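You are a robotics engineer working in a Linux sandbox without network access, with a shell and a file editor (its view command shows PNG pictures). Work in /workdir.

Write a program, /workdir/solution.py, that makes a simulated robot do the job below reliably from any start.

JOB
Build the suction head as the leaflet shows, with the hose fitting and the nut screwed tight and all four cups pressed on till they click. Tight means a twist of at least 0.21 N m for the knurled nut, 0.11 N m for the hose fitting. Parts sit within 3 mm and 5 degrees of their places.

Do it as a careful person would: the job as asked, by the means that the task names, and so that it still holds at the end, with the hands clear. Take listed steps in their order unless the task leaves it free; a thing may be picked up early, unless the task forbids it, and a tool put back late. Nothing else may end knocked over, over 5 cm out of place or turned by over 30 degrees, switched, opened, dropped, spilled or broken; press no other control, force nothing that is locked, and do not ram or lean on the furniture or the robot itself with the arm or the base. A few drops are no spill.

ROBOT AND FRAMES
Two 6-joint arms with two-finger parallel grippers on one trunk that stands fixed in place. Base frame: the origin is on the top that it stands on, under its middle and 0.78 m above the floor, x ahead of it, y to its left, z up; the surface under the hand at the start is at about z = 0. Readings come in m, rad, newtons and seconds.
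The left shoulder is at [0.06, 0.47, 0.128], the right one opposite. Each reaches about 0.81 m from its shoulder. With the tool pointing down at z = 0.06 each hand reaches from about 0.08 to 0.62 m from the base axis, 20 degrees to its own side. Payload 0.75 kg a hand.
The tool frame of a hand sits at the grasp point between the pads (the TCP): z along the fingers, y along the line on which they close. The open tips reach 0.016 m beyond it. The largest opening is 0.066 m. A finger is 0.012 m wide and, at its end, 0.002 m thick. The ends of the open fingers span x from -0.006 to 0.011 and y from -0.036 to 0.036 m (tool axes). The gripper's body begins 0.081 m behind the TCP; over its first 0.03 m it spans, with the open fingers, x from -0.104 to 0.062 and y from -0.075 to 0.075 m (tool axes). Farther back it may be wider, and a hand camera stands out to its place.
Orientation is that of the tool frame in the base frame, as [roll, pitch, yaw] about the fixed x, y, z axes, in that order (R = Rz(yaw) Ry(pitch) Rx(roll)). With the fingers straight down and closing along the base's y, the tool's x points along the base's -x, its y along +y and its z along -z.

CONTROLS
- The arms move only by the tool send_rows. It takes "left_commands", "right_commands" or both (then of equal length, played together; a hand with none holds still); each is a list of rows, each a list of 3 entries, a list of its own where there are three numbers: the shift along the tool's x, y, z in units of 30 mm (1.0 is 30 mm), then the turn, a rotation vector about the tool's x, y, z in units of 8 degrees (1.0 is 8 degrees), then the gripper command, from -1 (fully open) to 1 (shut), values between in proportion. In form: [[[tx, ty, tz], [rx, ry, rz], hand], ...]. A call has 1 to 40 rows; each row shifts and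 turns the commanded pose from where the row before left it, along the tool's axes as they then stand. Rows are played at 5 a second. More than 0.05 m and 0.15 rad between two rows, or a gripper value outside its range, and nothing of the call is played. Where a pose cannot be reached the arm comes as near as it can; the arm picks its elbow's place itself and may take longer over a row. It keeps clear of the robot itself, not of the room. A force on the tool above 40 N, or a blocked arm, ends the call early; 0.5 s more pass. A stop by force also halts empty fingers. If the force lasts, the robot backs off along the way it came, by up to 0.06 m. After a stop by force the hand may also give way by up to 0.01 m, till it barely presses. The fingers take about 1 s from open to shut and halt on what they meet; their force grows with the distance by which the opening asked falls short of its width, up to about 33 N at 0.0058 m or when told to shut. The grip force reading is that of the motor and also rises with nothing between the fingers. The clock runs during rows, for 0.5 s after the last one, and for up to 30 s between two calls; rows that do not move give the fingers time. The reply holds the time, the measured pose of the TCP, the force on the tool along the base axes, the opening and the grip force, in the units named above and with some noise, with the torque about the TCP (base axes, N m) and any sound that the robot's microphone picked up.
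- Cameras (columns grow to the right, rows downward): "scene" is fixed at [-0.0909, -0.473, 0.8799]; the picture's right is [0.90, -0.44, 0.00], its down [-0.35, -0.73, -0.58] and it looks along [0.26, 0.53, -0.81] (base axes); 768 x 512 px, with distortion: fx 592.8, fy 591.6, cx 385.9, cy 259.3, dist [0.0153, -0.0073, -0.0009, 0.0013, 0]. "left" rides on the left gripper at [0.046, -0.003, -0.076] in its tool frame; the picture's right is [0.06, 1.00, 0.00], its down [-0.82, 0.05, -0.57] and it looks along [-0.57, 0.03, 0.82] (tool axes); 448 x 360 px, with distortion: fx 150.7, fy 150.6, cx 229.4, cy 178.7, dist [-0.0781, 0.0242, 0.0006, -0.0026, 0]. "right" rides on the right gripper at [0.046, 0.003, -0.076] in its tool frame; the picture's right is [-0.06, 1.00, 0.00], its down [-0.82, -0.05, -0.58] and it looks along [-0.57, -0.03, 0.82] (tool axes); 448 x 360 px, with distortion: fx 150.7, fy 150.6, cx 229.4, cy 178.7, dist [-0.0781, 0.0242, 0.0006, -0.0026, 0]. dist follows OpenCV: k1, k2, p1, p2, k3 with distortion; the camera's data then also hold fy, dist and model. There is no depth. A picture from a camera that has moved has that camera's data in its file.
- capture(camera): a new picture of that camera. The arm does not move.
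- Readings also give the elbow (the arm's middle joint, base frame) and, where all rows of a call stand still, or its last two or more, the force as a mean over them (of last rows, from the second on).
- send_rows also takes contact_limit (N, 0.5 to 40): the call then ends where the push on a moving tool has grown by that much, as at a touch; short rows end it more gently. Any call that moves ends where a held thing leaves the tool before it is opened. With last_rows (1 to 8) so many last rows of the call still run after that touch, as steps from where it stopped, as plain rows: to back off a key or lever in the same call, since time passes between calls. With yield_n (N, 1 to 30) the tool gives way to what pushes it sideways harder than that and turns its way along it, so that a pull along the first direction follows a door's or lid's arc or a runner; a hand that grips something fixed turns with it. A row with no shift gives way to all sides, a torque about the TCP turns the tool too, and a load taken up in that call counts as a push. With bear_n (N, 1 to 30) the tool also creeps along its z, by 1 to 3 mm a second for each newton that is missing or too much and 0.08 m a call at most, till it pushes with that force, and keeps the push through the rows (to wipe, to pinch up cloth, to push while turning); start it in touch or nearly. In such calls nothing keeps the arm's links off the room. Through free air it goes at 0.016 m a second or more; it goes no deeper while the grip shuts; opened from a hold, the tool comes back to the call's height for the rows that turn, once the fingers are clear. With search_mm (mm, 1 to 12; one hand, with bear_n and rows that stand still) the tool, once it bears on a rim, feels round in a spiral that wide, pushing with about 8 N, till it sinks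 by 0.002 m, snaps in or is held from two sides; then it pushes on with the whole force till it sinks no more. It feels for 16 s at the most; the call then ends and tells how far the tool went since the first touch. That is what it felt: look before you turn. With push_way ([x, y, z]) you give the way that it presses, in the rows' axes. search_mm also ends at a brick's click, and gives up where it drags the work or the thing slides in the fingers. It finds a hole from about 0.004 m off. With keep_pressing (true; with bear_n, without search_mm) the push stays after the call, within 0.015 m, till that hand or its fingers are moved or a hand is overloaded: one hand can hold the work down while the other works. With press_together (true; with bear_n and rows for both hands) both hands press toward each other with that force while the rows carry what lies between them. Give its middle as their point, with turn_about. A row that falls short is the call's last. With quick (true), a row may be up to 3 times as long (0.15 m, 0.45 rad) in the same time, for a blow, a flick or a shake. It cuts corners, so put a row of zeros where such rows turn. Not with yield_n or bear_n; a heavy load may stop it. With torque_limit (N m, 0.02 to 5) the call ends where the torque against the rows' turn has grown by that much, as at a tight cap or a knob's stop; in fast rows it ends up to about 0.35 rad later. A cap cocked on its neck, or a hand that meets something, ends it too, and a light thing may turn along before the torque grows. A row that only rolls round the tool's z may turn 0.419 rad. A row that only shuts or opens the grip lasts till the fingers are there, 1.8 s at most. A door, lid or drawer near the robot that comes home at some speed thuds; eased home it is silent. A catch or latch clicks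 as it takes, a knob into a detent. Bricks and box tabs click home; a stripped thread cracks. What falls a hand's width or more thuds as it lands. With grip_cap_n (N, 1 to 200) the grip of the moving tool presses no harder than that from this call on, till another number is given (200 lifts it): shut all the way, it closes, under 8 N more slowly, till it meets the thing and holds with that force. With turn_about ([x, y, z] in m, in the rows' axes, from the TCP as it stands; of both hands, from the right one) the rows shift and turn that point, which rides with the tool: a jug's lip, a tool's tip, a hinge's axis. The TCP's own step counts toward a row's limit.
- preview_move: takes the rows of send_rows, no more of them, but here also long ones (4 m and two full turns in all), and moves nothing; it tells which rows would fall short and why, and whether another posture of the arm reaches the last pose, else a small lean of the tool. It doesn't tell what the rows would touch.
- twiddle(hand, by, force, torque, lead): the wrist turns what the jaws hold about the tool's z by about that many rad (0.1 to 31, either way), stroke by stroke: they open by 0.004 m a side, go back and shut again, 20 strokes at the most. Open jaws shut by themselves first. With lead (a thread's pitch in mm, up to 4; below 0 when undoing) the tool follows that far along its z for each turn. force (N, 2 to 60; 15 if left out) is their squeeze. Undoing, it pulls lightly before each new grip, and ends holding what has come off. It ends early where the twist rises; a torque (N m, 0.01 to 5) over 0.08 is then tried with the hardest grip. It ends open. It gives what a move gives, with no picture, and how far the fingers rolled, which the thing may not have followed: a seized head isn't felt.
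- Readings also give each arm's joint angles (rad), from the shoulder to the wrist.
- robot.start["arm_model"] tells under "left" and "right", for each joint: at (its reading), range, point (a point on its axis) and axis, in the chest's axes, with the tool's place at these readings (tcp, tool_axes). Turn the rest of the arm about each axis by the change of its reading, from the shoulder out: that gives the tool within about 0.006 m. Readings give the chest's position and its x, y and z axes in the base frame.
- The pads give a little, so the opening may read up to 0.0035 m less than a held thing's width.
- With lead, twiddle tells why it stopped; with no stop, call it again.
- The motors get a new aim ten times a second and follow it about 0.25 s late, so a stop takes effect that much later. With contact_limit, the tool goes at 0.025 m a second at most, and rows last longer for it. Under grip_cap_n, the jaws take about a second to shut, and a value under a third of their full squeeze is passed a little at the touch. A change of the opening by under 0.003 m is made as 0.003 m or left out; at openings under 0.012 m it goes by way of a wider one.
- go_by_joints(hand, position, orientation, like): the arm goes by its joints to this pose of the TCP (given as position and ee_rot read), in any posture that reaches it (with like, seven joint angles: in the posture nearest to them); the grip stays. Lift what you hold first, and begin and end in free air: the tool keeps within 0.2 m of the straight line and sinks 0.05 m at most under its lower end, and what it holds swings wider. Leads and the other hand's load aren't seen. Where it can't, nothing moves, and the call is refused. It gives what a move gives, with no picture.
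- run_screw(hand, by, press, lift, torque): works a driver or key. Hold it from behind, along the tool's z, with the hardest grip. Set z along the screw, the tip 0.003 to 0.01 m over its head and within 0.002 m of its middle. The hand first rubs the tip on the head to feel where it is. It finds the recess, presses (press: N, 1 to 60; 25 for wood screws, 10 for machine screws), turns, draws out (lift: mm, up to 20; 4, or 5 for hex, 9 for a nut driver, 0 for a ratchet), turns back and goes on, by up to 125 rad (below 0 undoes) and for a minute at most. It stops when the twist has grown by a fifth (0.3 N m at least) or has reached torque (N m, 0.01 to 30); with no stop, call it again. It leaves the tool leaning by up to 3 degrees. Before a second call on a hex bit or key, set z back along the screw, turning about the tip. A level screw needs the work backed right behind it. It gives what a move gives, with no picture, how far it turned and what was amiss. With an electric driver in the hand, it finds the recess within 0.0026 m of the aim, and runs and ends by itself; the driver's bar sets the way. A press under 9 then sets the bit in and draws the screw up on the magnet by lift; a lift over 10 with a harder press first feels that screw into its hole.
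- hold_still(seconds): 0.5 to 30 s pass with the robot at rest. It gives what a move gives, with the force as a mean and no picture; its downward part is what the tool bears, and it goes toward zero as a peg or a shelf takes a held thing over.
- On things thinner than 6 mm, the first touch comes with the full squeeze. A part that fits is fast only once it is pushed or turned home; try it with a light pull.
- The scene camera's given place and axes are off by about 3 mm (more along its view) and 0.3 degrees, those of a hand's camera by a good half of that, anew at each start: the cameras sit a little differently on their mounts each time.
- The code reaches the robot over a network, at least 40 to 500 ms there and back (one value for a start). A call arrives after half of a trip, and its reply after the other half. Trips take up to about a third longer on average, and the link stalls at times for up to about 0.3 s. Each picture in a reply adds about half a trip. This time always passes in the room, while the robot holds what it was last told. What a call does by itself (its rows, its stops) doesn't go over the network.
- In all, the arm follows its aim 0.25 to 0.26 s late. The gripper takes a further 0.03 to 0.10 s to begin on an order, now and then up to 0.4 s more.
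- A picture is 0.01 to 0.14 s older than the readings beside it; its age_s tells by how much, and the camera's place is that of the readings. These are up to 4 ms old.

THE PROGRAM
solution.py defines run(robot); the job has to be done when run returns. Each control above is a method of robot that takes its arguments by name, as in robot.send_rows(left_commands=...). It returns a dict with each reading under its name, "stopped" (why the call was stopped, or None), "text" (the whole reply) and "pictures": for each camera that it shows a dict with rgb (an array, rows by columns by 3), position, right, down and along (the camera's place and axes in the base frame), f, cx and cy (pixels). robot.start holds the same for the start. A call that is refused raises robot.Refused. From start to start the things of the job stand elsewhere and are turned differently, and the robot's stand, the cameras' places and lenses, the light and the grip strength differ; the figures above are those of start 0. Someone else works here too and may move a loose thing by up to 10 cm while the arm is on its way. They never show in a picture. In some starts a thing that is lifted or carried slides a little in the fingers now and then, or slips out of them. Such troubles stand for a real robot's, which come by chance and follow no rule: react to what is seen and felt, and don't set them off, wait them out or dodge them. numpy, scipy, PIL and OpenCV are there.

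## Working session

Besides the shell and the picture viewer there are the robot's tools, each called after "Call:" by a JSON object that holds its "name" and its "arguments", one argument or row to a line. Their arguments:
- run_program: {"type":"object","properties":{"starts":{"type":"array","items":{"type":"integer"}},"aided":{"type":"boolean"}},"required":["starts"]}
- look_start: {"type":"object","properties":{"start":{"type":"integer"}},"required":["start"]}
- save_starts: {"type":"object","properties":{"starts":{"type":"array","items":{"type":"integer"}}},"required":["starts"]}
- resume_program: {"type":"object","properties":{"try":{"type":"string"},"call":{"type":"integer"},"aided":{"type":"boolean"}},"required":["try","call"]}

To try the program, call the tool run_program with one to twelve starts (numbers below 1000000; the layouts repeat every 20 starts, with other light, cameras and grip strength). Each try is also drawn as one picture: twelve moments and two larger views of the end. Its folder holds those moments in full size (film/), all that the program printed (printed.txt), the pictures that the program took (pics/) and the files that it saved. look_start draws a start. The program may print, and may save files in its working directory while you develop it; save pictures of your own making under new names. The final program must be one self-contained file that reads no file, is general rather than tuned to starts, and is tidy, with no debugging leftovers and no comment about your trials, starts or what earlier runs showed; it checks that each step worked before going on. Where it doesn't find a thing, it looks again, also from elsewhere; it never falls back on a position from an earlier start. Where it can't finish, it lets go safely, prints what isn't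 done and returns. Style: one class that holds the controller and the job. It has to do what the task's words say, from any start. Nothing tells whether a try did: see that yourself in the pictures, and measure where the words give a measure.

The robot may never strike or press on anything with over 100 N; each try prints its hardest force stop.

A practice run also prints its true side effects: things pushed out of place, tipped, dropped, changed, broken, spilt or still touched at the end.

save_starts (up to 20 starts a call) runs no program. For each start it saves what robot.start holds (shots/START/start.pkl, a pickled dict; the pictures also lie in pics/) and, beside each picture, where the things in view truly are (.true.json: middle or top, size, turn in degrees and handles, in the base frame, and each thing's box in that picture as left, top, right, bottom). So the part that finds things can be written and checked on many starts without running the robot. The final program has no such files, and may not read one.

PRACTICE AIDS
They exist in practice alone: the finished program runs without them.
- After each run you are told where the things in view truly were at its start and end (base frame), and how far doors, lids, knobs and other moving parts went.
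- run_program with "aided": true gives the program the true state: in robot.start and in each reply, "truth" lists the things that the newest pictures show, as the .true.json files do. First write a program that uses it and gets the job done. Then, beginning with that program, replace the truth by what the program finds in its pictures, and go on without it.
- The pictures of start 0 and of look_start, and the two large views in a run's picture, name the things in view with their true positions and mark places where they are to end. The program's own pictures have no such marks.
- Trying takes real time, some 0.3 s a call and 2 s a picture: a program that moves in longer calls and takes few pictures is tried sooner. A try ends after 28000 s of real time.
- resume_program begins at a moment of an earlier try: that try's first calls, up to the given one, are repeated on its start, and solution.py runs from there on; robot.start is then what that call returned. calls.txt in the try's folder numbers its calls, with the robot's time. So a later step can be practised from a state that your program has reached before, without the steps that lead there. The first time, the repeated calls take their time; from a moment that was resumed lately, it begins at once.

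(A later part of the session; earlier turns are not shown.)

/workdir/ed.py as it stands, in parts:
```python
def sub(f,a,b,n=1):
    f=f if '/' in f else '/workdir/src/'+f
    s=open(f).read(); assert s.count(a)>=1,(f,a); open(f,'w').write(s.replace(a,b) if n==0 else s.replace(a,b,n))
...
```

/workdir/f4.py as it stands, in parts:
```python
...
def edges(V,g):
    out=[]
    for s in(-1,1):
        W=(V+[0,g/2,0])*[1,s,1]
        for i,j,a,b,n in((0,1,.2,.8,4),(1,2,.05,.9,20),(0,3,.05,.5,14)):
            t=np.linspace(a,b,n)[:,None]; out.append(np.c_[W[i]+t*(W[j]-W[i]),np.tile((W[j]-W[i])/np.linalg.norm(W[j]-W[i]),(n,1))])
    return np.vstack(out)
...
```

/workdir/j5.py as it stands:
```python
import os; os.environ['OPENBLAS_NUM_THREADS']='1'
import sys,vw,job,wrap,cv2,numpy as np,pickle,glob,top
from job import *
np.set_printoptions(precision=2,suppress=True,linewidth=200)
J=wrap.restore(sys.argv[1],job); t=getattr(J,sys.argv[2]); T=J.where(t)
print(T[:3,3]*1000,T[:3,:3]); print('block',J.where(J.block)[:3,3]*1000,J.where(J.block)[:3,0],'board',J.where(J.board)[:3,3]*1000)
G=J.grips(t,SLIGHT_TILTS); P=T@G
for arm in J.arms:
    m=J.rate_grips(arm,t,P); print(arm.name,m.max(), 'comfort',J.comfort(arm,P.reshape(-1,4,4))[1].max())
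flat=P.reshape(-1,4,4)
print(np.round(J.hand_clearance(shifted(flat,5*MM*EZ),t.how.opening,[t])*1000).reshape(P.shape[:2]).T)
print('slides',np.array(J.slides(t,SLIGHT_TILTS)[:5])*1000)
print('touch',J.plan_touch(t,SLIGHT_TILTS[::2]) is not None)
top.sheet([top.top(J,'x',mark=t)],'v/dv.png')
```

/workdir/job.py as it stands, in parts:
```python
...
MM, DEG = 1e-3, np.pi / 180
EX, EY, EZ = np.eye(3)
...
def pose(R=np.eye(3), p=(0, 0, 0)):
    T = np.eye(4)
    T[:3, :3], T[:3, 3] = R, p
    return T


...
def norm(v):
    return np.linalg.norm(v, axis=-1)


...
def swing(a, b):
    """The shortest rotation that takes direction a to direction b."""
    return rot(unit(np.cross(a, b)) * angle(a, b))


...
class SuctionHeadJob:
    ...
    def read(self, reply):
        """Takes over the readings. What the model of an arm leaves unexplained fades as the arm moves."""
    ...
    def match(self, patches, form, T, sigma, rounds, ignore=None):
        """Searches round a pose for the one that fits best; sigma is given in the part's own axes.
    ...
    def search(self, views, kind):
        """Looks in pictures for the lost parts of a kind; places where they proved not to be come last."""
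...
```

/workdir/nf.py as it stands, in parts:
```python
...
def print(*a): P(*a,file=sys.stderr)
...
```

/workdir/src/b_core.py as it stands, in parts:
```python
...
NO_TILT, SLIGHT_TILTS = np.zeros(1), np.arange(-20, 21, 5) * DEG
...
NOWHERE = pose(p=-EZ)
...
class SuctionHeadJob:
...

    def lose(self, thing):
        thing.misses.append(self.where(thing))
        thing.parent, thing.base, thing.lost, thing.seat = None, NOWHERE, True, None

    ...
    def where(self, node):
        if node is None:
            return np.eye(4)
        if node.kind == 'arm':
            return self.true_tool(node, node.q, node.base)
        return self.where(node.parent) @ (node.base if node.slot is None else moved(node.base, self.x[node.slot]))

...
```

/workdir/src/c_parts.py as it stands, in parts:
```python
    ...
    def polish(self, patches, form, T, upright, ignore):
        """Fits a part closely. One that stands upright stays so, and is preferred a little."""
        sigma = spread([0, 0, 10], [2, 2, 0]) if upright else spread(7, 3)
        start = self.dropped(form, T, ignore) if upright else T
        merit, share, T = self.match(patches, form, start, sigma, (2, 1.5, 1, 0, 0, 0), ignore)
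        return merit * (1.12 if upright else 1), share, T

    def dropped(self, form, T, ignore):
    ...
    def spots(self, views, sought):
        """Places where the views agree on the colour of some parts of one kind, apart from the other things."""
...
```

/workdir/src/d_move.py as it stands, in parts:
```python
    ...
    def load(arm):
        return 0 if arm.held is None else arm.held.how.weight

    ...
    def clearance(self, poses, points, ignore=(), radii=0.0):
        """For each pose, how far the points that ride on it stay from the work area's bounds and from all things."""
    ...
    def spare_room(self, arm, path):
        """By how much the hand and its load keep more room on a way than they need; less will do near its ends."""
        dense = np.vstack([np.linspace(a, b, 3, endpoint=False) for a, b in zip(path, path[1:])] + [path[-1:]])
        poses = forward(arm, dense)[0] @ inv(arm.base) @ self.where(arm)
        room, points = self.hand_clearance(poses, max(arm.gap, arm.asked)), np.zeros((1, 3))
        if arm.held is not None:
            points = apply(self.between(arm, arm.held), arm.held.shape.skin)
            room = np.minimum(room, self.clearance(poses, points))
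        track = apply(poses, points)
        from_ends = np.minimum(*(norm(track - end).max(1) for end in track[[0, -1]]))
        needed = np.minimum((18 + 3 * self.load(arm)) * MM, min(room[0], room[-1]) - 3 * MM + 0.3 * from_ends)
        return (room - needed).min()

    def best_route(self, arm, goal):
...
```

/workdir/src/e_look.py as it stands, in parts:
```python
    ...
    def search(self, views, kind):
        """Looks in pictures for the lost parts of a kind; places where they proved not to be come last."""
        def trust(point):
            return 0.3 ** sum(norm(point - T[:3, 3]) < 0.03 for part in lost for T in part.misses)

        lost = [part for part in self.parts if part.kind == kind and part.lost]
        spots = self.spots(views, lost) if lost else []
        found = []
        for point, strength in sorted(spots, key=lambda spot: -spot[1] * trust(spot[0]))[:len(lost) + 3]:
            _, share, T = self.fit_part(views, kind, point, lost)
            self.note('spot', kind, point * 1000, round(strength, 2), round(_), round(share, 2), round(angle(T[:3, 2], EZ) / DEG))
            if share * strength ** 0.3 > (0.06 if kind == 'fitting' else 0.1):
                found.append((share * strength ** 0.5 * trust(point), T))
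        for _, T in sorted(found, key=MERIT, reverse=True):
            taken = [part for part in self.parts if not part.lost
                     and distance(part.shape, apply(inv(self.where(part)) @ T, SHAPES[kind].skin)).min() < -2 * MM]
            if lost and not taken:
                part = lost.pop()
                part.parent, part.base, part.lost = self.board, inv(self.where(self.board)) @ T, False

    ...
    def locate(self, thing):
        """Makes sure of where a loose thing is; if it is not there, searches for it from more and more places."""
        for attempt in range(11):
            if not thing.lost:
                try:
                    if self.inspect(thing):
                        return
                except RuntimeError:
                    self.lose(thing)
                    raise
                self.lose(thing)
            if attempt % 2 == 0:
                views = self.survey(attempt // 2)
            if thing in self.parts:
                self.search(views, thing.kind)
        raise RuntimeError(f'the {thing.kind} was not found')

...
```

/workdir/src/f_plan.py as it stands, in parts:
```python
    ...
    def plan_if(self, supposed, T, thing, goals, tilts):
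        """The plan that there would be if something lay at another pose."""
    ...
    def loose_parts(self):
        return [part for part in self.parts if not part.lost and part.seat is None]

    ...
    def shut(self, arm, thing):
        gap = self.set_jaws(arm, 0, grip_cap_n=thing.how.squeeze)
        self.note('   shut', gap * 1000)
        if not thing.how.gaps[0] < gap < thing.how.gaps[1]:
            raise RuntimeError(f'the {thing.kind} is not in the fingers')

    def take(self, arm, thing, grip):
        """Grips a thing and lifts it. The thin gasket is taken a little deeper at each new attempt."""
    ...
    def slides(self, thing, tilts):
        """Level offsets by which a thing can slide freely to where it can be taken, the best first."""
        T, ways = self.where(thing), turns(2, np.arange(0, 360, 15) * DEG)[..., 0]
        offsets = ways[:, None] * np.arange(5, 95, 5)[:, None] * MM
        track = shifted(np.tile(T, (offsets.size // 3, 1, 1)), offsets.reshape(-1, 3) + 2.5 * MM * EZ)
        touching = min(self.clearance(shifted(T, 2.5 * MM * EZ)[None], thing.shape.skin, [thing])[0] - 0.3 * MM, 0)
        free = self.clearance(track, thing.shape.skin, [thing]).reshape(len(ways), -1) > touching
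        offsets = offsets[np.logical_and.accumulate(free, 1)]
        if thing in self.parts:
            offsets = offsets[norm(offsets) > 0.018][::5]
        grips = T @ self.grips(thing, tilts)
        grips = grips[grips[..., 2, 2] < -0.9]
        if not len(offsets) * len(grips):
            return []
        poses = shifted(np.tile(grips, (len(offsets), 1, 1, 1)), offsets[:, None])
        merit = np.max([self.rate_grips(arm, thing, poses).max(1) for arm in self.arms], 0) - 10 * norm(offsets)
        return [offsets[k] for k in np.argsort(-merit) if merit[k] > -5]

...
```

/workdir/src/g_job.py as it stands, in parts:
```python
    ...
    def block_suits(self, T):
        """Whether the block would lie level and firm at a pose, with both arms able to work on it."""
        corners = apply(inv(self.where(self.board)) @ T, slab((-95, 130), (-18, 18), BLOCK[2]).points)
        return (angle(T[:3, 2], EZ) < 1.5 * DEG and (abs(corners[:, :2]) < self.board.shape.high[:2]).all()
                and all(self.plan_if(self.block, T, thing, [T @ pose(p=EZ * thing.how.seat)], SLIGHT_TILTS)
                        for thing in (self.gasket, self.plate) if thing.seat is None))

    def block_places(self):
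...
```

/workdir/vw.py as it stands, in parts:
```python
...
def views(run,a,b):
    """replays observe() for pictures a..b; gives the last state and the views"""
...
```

```bash
cd /workdir && cp -r src src_042 && cat ed.py && grep -n "misses\|self.lose(" src/*.py && cat dry.py
```

```text
def sub(f,a,b,n=1):
    f=f if '/' in f else '/workdir/src/'+f
    s=open(f).read(); assert s.count(a)>=1,(f,a); open(f,'w').write(s.replace(a,b) if n==0 else s.replace(a,b,n))
def between(f,a,b,new):
    f=f if '/' in f else '/workdir/src/'+f
    s=open(f).read(); i=s.index(a); j=s.index(b,i) if b else len(s); open(f,'w').write(s[:i]+new+s[j:])
src/b_core.py:122:                       aim=None, seat=None, fast=False, turned=0.0, attempts=0, misses=[], guess=(0.3, None))
src/b_core.py:133:        thing.misses.append(self.where(thing))
src/c_find.py:97:            merit -= 0.3 * (self.block_ready and T[:3, 0] @ thing.misses[-1][:3, 0] < 0)
src/c_find.py:100:        return merit * 0.8 ** min(sum(norm(T[:3, 3] - miss[:3, 3]) < 0.012 for miss in thing.misses), 2)
src/d_move.py:56:            self.lose(thing)
src/e_look.py:134:                if thing.misses and thing in (self.gasket, self.plate):
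src/e_look.py:145:            return 0.3 ** sum(norm(point - T[:3, 3]) < 0.03 for part in lost for T in part.misses)
src/e_look.py:194:                    self.lose(thing)
src/e_look.py:196:                self.lose(thing)
src/g_job.py:123:            self.lose(thing)
src/g_job.py:210:                    self.lose(part)
src/g_job.py:245:                self.lose(thing)
src/g_job.py:253:            self.lose(self.block)
"""kinematic dry run of the whole job logic (no pictures, no physics)"""
import os; os.environ['OPENBLAS_NUM_THREADS']='1'
import sys,pickle,json,time,numpy as np,job,traceback
from job import *
cv2.setNumThreads(1)
np.set_printoptions(precision=0,suppress=True,linewidth=200)
class Rob:
    Refused=KeyError
    def __init__(s,k): s.start=pickle.load(open(f'/workdir/shots/{k}/start.pkl','rb'))
class Dry(SuctionHeadJob):
    def note(s,*a):
        if a[0] in('move','drag','TROUBLE','route','SLIP','HIT','fetch'): s.log.append(' '.join(str(round(float(x),1) if isinstance(x,float) else x) for x in a))
    def mark(s,n): s.step=n
    def command_for(s,arm,q,push=0): return forward(arm,q)[0]
    def sync(s,arm): arm.command=arm.base; arm.synced=True
    def correct(s,arm,e): pass
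    def send(s,arm,cmds,**o):
        arm.offset=np.zeros(6)
        if arm.held is not None and s.slip is not None and len(cmds)>2:
            s.slip-=1
            if s.slip<0:
                s.slip=None; T=cmds[s.rng.integers(len(cmds))]; arm.command=arm.base=T; arm.q=inverse(arm,T); s.fall(arm)
        T=cmds[-1]; q=inverse(arm,T)
        if np.isnan(q).any(): T,q=arm.base,arm.q
        arm.command=arm.base=T; arm.q=q
        if arm.held is None: arm.gap=arm.asked
        return {'cut':False,'stopped':None,arm.name+'_force':np.zeros(3)}
    def fall(s,arm):
        t=arm.held; arm.held=None; T=s.where(t); t.parent=s.board; t.aim=None
        if t.slot is not None: s.x[t.slot]=0
        s.scatter(t,apply(T,t.shape.middle),T); s.note('SLIP',t.kind,s.where(t)[:3,3]*1000,s.where(t)[:3,2]*10); raise RuntimeError('slip')
    def scatter(s,t,c,T=None,roll=0.06):
        for k in range(400):
            if t in s.slabs: R=rot(EZ*(np.arctan2(T[1,0],T[0,0])+s.rng.normal()*.08))
            else: R=rot(EZ*s.rng.uniform(0,7))@rot(EY*DEG*s.rng.choice(dict(stem=[92],cup=[0,73,73,180],nut=[0,90],fitting=[0,90,90,180])[t.kind]))
            P=s.dropped(t.shape,pose(R,c+np.r_[s.rng.normal(size=2)*(.005+k*.0002),0])@pose(p=-t.shape.middle),[t])
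            sk=apply(P,t.shape.skin); z=sk[:,2].min()
            if t in s.slabs:
                g=np.array([(x,y,t.shape.low[2]) for x in np.linspace(t.shape.low[0],t.shape.high[0],50) for y in np.linspace(t.shape.low[1],t.shape.high[1],6)])
                if (z<.0075 or z<.016 and k>5) and s.clearance(shifted(P,EZ*.0015)[None],g,[t])[0]>0: break
            elif z<.0075:
                if s.clearance(P[None],t.shape.skin,[t])[0]>-.001 and s.clearance(shifted(P,EZ*.002)[None],np.outer(np.linspace(0,1,19),t.shape.high*EZ),[t])[0]>.003: break
        d=rot(EZ*s.rng.uniform(0,7))[0]*MM
        for k in range(int(s.rng.uniform(0,roll)/MM) if t in s.parts else 0):
            if s.clearance(shifted(P,d+EZ*.0015)[None],t.shape.skin,[t])[0]<0: break
            P=shifted(P,d)
        t.base=inv(s.where(s.board))@s.dropped(t.shape,P,[t]); t.lost=False
    def observe(s,c,v=None): return None
    def check(s,*a): pass
    def view_load(s,*a): pass
    def confirm(s,*a): return True
    def seek_slabs(s,c): pass
    def take_stock(s,a): s.survey(a)
    def inspect(s,t):
        s.close_looks(s.nearest_arm(t),s.where(t)[:3,3] if t in s.slabs else s.colour_spot(t),[t]); return True
    def glide(s,arm,T,rows=5,**o): arm.offset=np.zeros(6); return super().glide(arm,T,rows)
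    def shut(s,arm,t): arm.asked=0; arm.gap=t.how.gaps.mean()
    def sink(s,arm,goal,depth,entry): s.glide(arm,shifted(goal(),EZ*depth)); return 0
    def is_down(s,t): t.base=t.aim; s.x[t.slot]=0; return True
    def set_down(s,arm,T):
        t=arm.held; super().set_down(arm,T); t.base=inv(s.where(s.board))@T
    def tighten(s,p):
        way=s.plan(p,[s.where(p)],NO_TILT)
        if way is None: raise RuntimeError('cannot be reached')
        s.reach_round(way.arm,p,way.grip); lo,hi=s.roll_range(way.arm,p)
        if hi-lo<2: s.note('HIT roll range',hi-lo)
        p.fast=True; p.base=p.seat; s.rise(way.arm,.04)
    def press(s,cup):
        way=s.plan_touch(cup,NO_TILT)
        if way is None: raise RuntimeError('cup cannot be reached')
        s.touch(way.arm,cup,way.grip); s.rise(way.arm,.03); cup.fast=True
    def make_sure(s,t): t.aim=None
    def attempt(s,*a):
        r=super().attempt(*a)
        if r and r!='slip':
            s.fails+=1
            if s.fails>=4: raise StopIteration(r)
        return r
    def locate(s,t): s.current=t; super().locate(t)
    fails=0; current=None
def make(seed,mode):
    k=seed%20; J=Dry(Rob(k)); J.log=[]; J.rng=rng=np.random.default_rng(seed); J.slip=None
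    tr=json.load(open(f'/workdir/shots/{k}/pics/000_scene.true.json'))['things']
    for c in('left','right'):
        more=json.load(open(f'/workdir/shots/{k}/pics/000_{c}.true.json'))['things']; tr+=[m for m in more if not any(m['centre']==t['centre'] for t in tr)]
    by=lambda n:[t for t in tr if t['name']==n]
    b=dict(centre=np.array(by('clamp plate')[0]['centre'])-[.075,-.125,0] if by('clamp plate') else np.array(by('fibre gasket')[0]['centre'])-[.075,.125,0]); J.put(J.board,None,pose(p=[*b['centre'][:2],0]),np.zeros(6)); B=inv(J.where(J.board))
    for t,n in((J.block,'manifold block'),(J.gasket,'fibre gasket'),(J.plate,'clamp plate')):
        x=(by(n)+[dict(yaw=-90,tilt=0,centre=b['centre']*[1,1,0]+([.075,.125,.0155] if t is J.gasket else [.075,-.125,.018] if t is J.plate else [-.06,-.045,.037]))])[0]; R=rot(EZ*x['yaw']*DEG); c=np.array(x['centre'])
        T=pose(R,c)@pose(p=-t.shape.middle)
        if t is J.block and x['tilt']: T=shifted(T,EZ*.001); T[:3,:3]=rot(-EY*x['tilt']*DEG)@R
        J.put(t,J.board,B@T,spread(.1,.1))
    for n,ps in(('cup stem',J.stems),('bellows cup',J.cups),('knurled nut',[J.nut]),('hose fitting',[J.fitting])):
        xs=by(n)
        for i,p in enumerate(ps):
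            p.parent=J.board
            if i<len(xs) and not(mode&1 and rng.random()<.5):
                x=xs[i]; R=rot(EZ*rng.uniform(0,7))@rot(EY*x['tilt']*DEG)
                p.base=B@J.dropped(p.shape,pose(R,x['centre'])@pose(p=-p.shape.middle),J.parts); p.lost=False
    for p in J.parts:
        if p.lost:
            for _ in range(50):
                J.scatter(p,np.array([b['centre'][0]+rng.uniform(-.17,.06),rng.uniform(-.35,.35),0]),roll=0)
                if all(o is p or o.lost or J.gap_between(p,o.shape,J.where(o))>.02 for o in J.things if o is not J.board): break
    J.surveyed=True
    if mode&2: J.slip=None
    return J
def trial(seed,mode):
    J=make(seed,mode); t0=time.process_time(); take=J.take
    def tk(arm,t,g):
        if mode&2 and J.rng.random()<.25: J.slip=J.rng.integers(0,2)
        take(arm,t,g)
    J.take=tk
    import io,contextlib; o=io.StringIO()
    with contextlib.redirect_stdout(o):
        try: J.run()
        except StopIteration as e: print('Last',e)
        except Exception: print(traceback.format_exc())
    return J,o.getvalue().strip(),time.process_time()-t0
if __name__=='__main__':
    mode=int(sys.argv[1])
    for seed in eval(sys.argv[2]):
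        J,out,t=trial(seed,mode)
        if 'built' not in out: import wrap; del J.take; open(f'v/dry{seed}.pkl','wb').write(wrap.dumps(J,job))
        if len(sys.argv)>3: print('\n'.join(J.log))
        tb=[l[8:] for l in J.log if l.startswith('TROUBLE') and l!='TROUBLE slip']
        cnt=lambda w:sum(l.startswith(w) for l in J.log)
        print(seed,'ok' if 'built' in out else 'FAIL '+J.step+' '+out[-300:].split('Last')[-1],f'{t:.0f}s moves {cnt("move")} drags {cnt("drag")} routes {cnt("route")} slips {cnt("SLIP")}',{x:tb.count(x) for x in tb} or '',[l for l in J.log if 'HIT' in l] or '',flush=True)
```

```bash
cd /workdir && cat src/c_find.py | sed -n 40,110p
```

```text
        places = []
        for _, x, y, yaw in sorted(found, reverse=True):
            if all(norm(np.array([x - a, y - b])) > 0.02 or abs(np.sin(yaw - c)) > 0.12 for a, b, c in places):
                places.append((x, y, yaw))
        return places[:3]

    def hole_contrast(self, view, thing):
        """How much more the picture changes at the thing's holes than beside them."""
        holes = np.array([(x, 0, 0) for x in BORES + (PORT,)]) * MM
        spots = np.vstack([ring(0, 0, 0, r, 8)[:, :3] for r in (2, 4.5)])
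        T, to_camera = self.where(thing), self.between(view.camera, thing)
        grey = [sample(view.image, project(view.lens, apply(to_camera, holes[:, None] + spots + y * MM * EY))).mean(2)
                for y in (-14, 0, 14)]
        plain = (grey[0] + grey[2]).mean(1, keepdims=True) / 2
        contrast = np.minimum(abs(grey[1] - plain).mean(1) / (plain[:, 0] + 0.02), 0.3) / 0.3
        return (contrast * self.visible(view, thing, apply(T, holes))).mean()

    def colour_share(self, view, slab, colour):
        """The share of a slab's top in view that has its colour; one where little of it is in view."""
        edges = slab.shape.edges
        points = apply(self.where(slab), edges[edges[:, 6] > 0, :3] * [0.95, 0.65, 1])
        pixels = project(view.lens, apply(inv(self.where(view.camera)), points[self.visible(view, slab, points)]))
        return sample(colour, pixels[None]).mean() if len(pixels) > 25 else 1

    def find_slab(self, view, thing, heights, sigma):
        """Searches a picture for the board, block, gasket or plate. A doubtful find is only kept as a guess."""
        form = dict(board=BOARD, block=BLOCK, gasket=GASKET, plate=PLATE)[thing.kind]
        size, centre = np.ptp(form, axis=1) * MM, np.array([np.mean(form[0]), 0, form[2][1]]) * MM
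        self.take_white(view)
        masked = self.covered(view, inv(self.where(view.camera)), [self.backdrop])
        if thing is self.block:
            masked |= silhouette(view, [apply(self.between(view.camera, self.board), slab(*RACK).points)], 1)
        colour = likeness(view.image, view.wood, thing.kind) * ~masked
        yaws = np.arange(-8, 9) * DEG if thing is self.board else np.arange(0, 180, 3) * DEG
        before, finds = (self.x, self.P, None, NOWHERE, True), []
        parent = None if thing is self.board else self.board
        for height in heights:
            for x, y, yaw in self.rectangles(view, size[:2], height, colour, yaws):
                for half_turn in (0, np.pi) if thing is self.block else (0,):
                    T = pose(rot(EZ * (yaw + half_turn)), [x, y, height]) @ pose(p=-centre)
                    self.x, self.P = before[0].copy(), before[1].copy()
                    self.put(thing, parent, inv(self.where(parent)) @ T, sigma)
                    merit = self.slab_merit(view, thing, colour)
                    finds.append((merit, self.between(parent, thing), (self.x, self.P, parent, thing.base, False)))
        merit, T, state = max(finds, key=MERIT)
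        self.note('seek', thing.kind, view.camera.name, merit, (self.where(parent) @ T)[:3, 3] * 1000)
        sure = merit > dict(board=0.3, block=0.9).get(thing.kind, 0.6)
        self.x, self.P, thing.parent, thing.base, thing.lost = state if sure else before
        if merit > thing.guess[0]:
            thing.guess = merit, T

    def slab_merit(self, view, thing, colour):
        """Fits a large thing to a picture and tells how well its edges, its holes and its colour agree with it."""
        (count, share), = self.fit(view, [thing])
        merit, T = share * np.sqrt(count / len(thing.shape.edges)), self.where(thing)
        if thing is self.block:
            merit += 0.3 * self.hole_contrast(view, thing)
            merit -= 0.3 * (self.block_ready and T[:3, 0] @ thing.misses[-1][:3, 0] < 0)
        if thing is not self.board:
            merit *= ramp(self.colour_share(view, thing, colour), 0.1, 0.4)
        return merit * 0.8 ** min(sum(norm(T[:3, 3] - miss[:3, 3]) < 0.012 for miss in thing.misses), 2)

    def covered(self, view, back, things, grow=0):
        """The mask of things in a picture; back takes the base frame to the camera's."""
        hulls = [apply(back @ self.where(thing), piece.points) for thing in things for piece in thing.shape.pieces]
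        return silhouette(view, hulls, grow)
```

```bash
cd /workdir && python3 - <<'E'
from ed import *
sub('b_core.py','''    def lose(self, thing):
        thing.misses.append(self.where(thing))
''','''    def lose(self, thing, missed=False):
        """Forgets where a thing is. A small part may still be close by, unless a close look or a grip has missed it."""
        if missed or thing in self.slabs:
            thing.misses.append(self.where(thing))
''')
sub('e_look.py','''                except RuntimeError:
                    self.lose(thing)
                    raise
                self.lose(thing)
''','''                except RuntimeError:
                    self.lose(thing, missed=True)
                    raise
                self.lose(thing, missed=True)
''')
sub('e_look.py','return 0.3 ** sum(norm(point - T[:3, 3]) < 0.03','return 0.45 ** sum(norm(point - T[:3, 3]) < 0.03')
sub('e_look.py','''        found = []
        for point, strength in sorted(spots, key=lambda spot: -spot[1] * trust(spot[0]))[:len(lost) + 3]:
''','''        spots.sort(key=lambda spot: -spot[1] * trust(spot[0]))
        found = []
        for point, strength in spots[:8 if kind == 'nut' else len(lost) + 3]:
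''')
sub('c_parts.py','''        """Fits a part closely. One that stands upright stays so, and is preferred a little."""
''','''        """Fits a part closely. One that stands upright stays so, and is preferred a little.

        A pose on top of another loose part counts for nothing: it only borrows that part's edges.
        """
''')
sub('c_parts.py','''        return merit * (1.12 if upright else 1), share, T
''','''        rests = self.clearance(T[None], form.skin, [*ignore, *self.loose_parts()])[0] < 5 * MM
        return rests * merit * (1.12 if upright else 1), rests * share, T
''')
sub('f_plan.py','''        if not thing.how.gaps[0] < gap < thing.how.gaps[1]:
''','''        if not thing.how.gaps[0] < gap < thing.how.gaps[1]:
            if thing in self.loose_parts():
                self.lose(thing, missed=True)
''')
sub('f_plan.py','''        grips = T @ self.grips(thing, tilts)
        grips = grips[grips[..., 2, 2] < -0.9]
''','''        level = pose(swing(T[:3, 2], EZ) @ T[:3, :3], T[:3, 3]) if thing in self.slabs else T
        grips = level @ self.grips(thing, tilts)
        grips = grips[grips[..., 2, 2] < -0.9]
''')
sub('g_job.py','''        """Whether the block would lie level and firm at a pose, with both arms able to work on it."""
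        corners''','''        """Whether the block would lie level and firm at a pose, and not keep the flat parts from being laid on it."""
        def hinders(thing):
            return (not self.plan_if(self.block, T, thing, [T @ pose(p=EZ * thing.how.seat)], SLIGHT_TILTS)
                    and self.plan_if(self.block, NOWHERE, thing, [self.where(thing)], SLIGHT_TILTS))

        corners''')
sub('g_job.py','''                and all(self.plan_if(self.block, T, thing, [T @ pose(p=EZ * thing.how.seat)], SLIGHT_TILTS)
                        for thing in (self.gasket, self.plate) if thing.seat is None))
''','''                and not any(hinders(thing) for thing in (self.gasket, self.plate) if thing.seat is None))
''')
sub('d_move.py','''        """By how much the hand and its load keep more room on a way than they need; less will do near its ends."""
''','''        """By how much the hand and its load keep more room on a way than they need; less will do near its ends.

        Stretching the elbow under a heavy load counts against a way: its friction then reads as a large force.
        """
''')
sub('d_move.py','''        return (room - needed).min()
''','''        stretch = max(0, min(path[0, 2] - 0.1, path[-1, 2] - 0.1, 1.1) - path[:, 2].min())
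        return (room - needed).min() - 5 * MM * self.load(arm) * stretch
''')
E
./build.sh; python3 j5.py runs/042_start175/st/step201.pkl gasket | tail -7; python3 j4.py 042_start174 44 "[257.8,-40,38]" | head -12
```

```text
 [-2. -1. -1. -2. -2. -2. -2. -2. -2. -2. -1. -1. -1. -1. -1. -1. -2. -2. -2. -1. -1. -2. -2. -2. -2. -2. -2.]]
slides [[-14.49  -3.88   0.  ]
 [-15.     0.     0.  ]
 [-14.49   3.88   0.  ]
 [-12.99   7.5    0.  ]
 [-10.     0.     0.  ]]
touch True
block [201.07 -42.72  76.98] -169.84034568315937 q [1.27 0.39 1.55 0.02 1.21 1.14]
yaw -90 [ 1.12  0.45  1.53  0.03  1.14 -0.41]
0 -39.6 min q3 1.53 {'trunk': 39, 'gasket': 19, 'plate': 46, 'backdrop': 92}
1 -37.5 min q3 1.49 {'trunk': 31, 'gasket': 33, 'plate': 41, 'backdrop': 98}
2 -8.7 min q3 1.41 {'trunk': 16, 'gasket': 42, 'plate': 41, 'backdrop': 115}
3 -14.0 min q3 1.50 {'trunk': 16, 'gasket': 47, 'plate': 48, 'backdrop': 126}
4 -8.2 min q3 1.53 {'trunk': 19, 'gasket': 51, 'plate': 48, 'backdrop': 128}
5 -8.5 min q3 1.53 {'trunk': 21, 'gasket': 47, 'plate': 44, 'backdrop': 128}
76 2.4 min q3 1.34 {'trunk': 34, 'gasket': 46, 'plate': 47, 'backdrop': 94}
yaw 90 [1.14 0.52 1.4  0.03 1.2  2.76]
0 -24.8 min q3 1.40 {'trunk': 14, 'gasket': 20, 'plate': 11, 'backdrop': 87}
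1 -8.9 min q3 1.36 {'trunk': 13, 'gasket': 33, 'plate': 28, 'backdrop': 93}
```

```bash
cd /workdir && cat > j6.py <<'E'
"""re-run the first survey's searches; compare with what was later inspected"""
import os; os.environ['OPENBLAS_NUM_THREADS']='1'
import sys,vw,job,cv2,numpy as np,re,time
from job import *
cv2.setNumThreads(1)
np.set_printoptions(precision=0,suppress=True,linewidth=200)
for run in sys.argv[1:]:
    a=0
    if ':' in run: run,a,n=run.split(':'); a,n=int(a),int(n)
    L=open(f'runs/{run}/log.txt').read().split('\n')
    if not a: n=int(re.match(r'\[(\d+)',[l for l in L if 'spot nut' in l][0]).group(1))
    J,V=vw.views(run,a,n); out=[]; J.note=lambda *x:out.append(x); t0=time.process_time()
    if a: J.lose(J.nut); J.nut.misses=[]
    for kind in ('stem','cup','nut','fitting'): J.search(V,kind)
    ins=[np.array([float(x) for x in re.search(r'\[(.*?)\]',l.split('inspect')[1]).group(1).split()]) for l in L if 'inspect nut' in l]
    sh=sorted([o[5] for o in out if o[0]=='spot' and o[1]=='nut'],reverse=True)
    print(run,'nut',J.where(J.nut)[:3,3]*1000,'inspected',ins[0] if ins else None,'shares',[float(x) for x in sh[:3]],'lost',[p.kind for p in J.parts if p.lost],f'{time.process_time()-t0:.0f}s',flush=True)
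E
(python3 j6.py 042_start172:496:521 042_start123:284:312 $(cd runs; ls -d 041_*) > v/j6a.txt 2>&1 &) ; python3 j6.py $(cd runs; ls -d 042_*) > v/j6b.txt 2>&1; sleep 45; cat v/j6a.txt v/j6b.txt
```

```text
042_start172 nut [303. -18.   6.] inspected [397. 220.   7.] shares [0.61, 0.21, 0.18] lost [] 15s
042_start123 nut [145. 101.   0.] inspected [ 283. -181.   41.] shares [0.51, 0.5, 0.23] lost [] 19s
041_start149 nut [411. 238.   6.] inspected [417. 240.   6.] shares [0.47, 0.35, 0.32] lost [] 29s
041_start153 nut [290. 264.   6.] inspected [290. 262.   6.] shares [0.59, 0.4, 0.27] lost [] 27s
041_start154 nut [254.  96.   6.] inspected [254.  96.   6.] shares [0.6, 0.16, 0.16] lost [] 23s
041_start155 nut [335. 212.   6.] inspected [338. 212.   7.] shares [0.59, 0.57, 0.26] lost [] 26s
041_start156 nut [280. 249.   6.] inspected [280. 249.   6.] shares [0.5, 0.24, 0.24] lost [] 26s
041_start157 nut [312. 309.   6.] inspected [311. 308.   6.] shares [0.61, 0.5, 0.29] lost [] 25s
041_start158 nut [345. 256.   6.] inspected [345. 255.   6.] shares [0.56, 0.26, 0.25] lost [] 28s
041_start159 nut [340. 241.   6.] inspected [341. 242.   7.] shares [0.53, 0.2, 0.2] lost [] 28s
041_start160 nut [268. 289.   6.] inspected [280. 285.   7.] shares [0.46, 0.28, 0.22] lost [] 29s
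041_start163 nut [166.  97.   6.] inspected [165.  98.   6.] shares [0.55, 0.38, 0.23] lost [] 29s
041_start165 nut [315. 128.   6.] inspected [316. 128.   6.] shares [0.52, 0.37, 0.26] lost [] 23s
041_start169 nut [417. 241.   6.] inspected [416. 241.   6.] shares [0.61, 0.4, 0.37] lost [] 27s
042_start123 nut [166.  97.   6.] inspected [ 283. -181.   41.] shares [0.55, 0.39, 0.24] lost [] 26s
042_start124 nut [168.  35.   6.] inspected [153.  34.   0.] shares [0.57, 0.55, 0.34] lost [] 27s
042_start129 nut [417. 241.   6.] inspected [418. 241.   5.] shares [0.65, 0.64, 0.26] lost [] 28s
042_start133 nut [290. 264.   6.] inspected [290. 262.   6.] shares [0.59, 0.23, 0.22] lost [] 27s
042_start172 nut [391. 218.   6.] inspected [397. 220.   7.] shares [0.44, 0.27, 0.27] lost [] 27s
042_start174 nut [254.  96.   6.] inspected [204.  66.   6.] shares [0.63, 0.16, 0.15] lost [] 26s
042_start175 nut [338. 211.   6.] inspected None shares [0.68, 0.24, 0.21] lost [] 26s
042_start177 nut [312. 308.   6.] inspected [311. 308.   6.] shares [0.59, 0.43, 0.23] lost [] 27s
042_start178 nut [344. 255.   6.] inspected [343. 256.   8.] shares [0.49, 0.32, 0.29] lost [] 27s
042_start179 nut [340. 240.   6.] inspected [340. 241.   7.] shares [0.56, 0.26, 0.25] lost [] 27s
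042_start181 nut [428. 248.   6.] inspected [427. 248.   5.] shares [0.56, 0.25, 0.24] lost [] 26s
042_start184 nut [168.  35.   6.] inspected [168.  35.   6.] shares [0.53, 0.48, 0.34] lost [] 25s
```

```bash
cd /workdir; (python3 dry.py 3 "range(100,130)" > v/d3a.txt 2>&1 &); python3 dry.py 0 "range(20)" > v/d0.txt 2>&1;  cut -c1-150 v/d0.txt; cut -c1-170 v/d3a.txt
```

```text
0 ok 10s moves 2 drags 0 routes 1 slips 0  
1 ok 11s moves 4 drags 0 routes 2 slips 0  
2 ok 16s moves 7 drags 0 routes 6 slips 0  
3 ok 7s moves 1 drags 0 routes 0 slips 0  
4 ok 9s moves 2 drags 0 routes 5 slips 0  
5 ok 10s moves 3 drags 0 routes 5 slips 0  
6 ok 10s moves 2 drags 0 routes 0 slips 0  
7 ok 12s moves 4 drags 0 routes 2 slips 0  
8 ok 13s moves 4 drags 0 routes 2 slips 0  
9 ok 10s moves 3 drags 0 routes 6 slips 0  
10 ok 12s moves 4 drags 0 routes 2 slips 0  
11 ok 12s moves 3 drags 0 routes 4 slips 0  
12 ok 12s moves 5 drags 0 routes 3 slips 0  
13 ok 14s moves 6 drags 0 routes 5 slips 0  
14 ok 12s moves 4 drags 0 routes 5 slips 0  
15 ok 12s moves 5 drags 0 routes 4 slips 0  
16 ok 10s moves 4 drags 0 routes 3 slips 0  
17 ok 9s moves 1 drags 0 routes 0 slips 0  
18 ok 9s moves 3 drags 0 routes 4 slips 0  
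19 ok 14s moves 7 drags 0 routes 10 slips 0  
100 ok 13s moves 5 drags 0 routes 7 slips 3  
101 ok 30s moves 12 drags 2 routes 3 slips 9  
102 ok 25s moves 11 drags 0 routes 20 slips 4  
103 ok 19s moves 11 drags 0 routes 8 slips 5  
104 ok 21s moves 10 drags 0 routes 16 slips 11  
105 ok 34s moves 14 drags 3 routes 4 slips 12  
106 ok 28s moves 13 drags 1 routes 6 slips 13  
107 ok 24s moves 12 drags 0 routes 6 slips 4  
```

```bash
cd /workdir && sleep 500; cut -c1-170 v/d3a.txt | tail -22; cp inj.py solution.py
```

```text
108 ok 43s moves 19 drags 3 routes 13 slips 14  
109 ok 24s moves 12 drags 1 routes 8 slips 9  
110 ok 18s moves 9 drags 0 routes 10 slips 6  
111 ok 27s moves 9 drags 3 routes 6 slips 4  
112 ok 18s moves 7 drags 2 routes 3 slips 0  
113 ok 22s moves 16 drags 0 routes 3 slips 8  
114 ok 17s moves 8 drags 1 routes 10 slips 4  
115 ok 30s moves 14 drags 1 routes 20 slips 7  
116 ok 52s moves 23 drags 5 routes 21 slips 15  
117 ok 20s moves 8 drags 1 routes 12 slips 6  
118 ok 16s moves 10 drags 0 routes 6 slips 4  
119 ok 28s moves 11 drags 3 routes 6 slips 9  
120 ok 19s moves 10 drags 0 routes 8 slips 4  
121 ok 19s moves 10 drags 1 routes 15 slips 4  
122 ok 23s moves 15 drags 0 routes 9 slips 9  
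123 ok 31s moves 8 drags 4 routes 13 slips 8  
124 ok 24s moves 12 drags 1 routes 21 slips 9  
125 ok 19s moves 10 drags 1 routes 3 slips 3  
126 ok 17s moves 10 drags 0 routes 6 slips 5  
127 ok 17s moves 8 drags 0 routes 8 slips 5  
128 ok 16s moves 7 drags 1 routes 7 slips 1  
129 ok 17s moves 7 drags 0 routes 6 slips 5  
```

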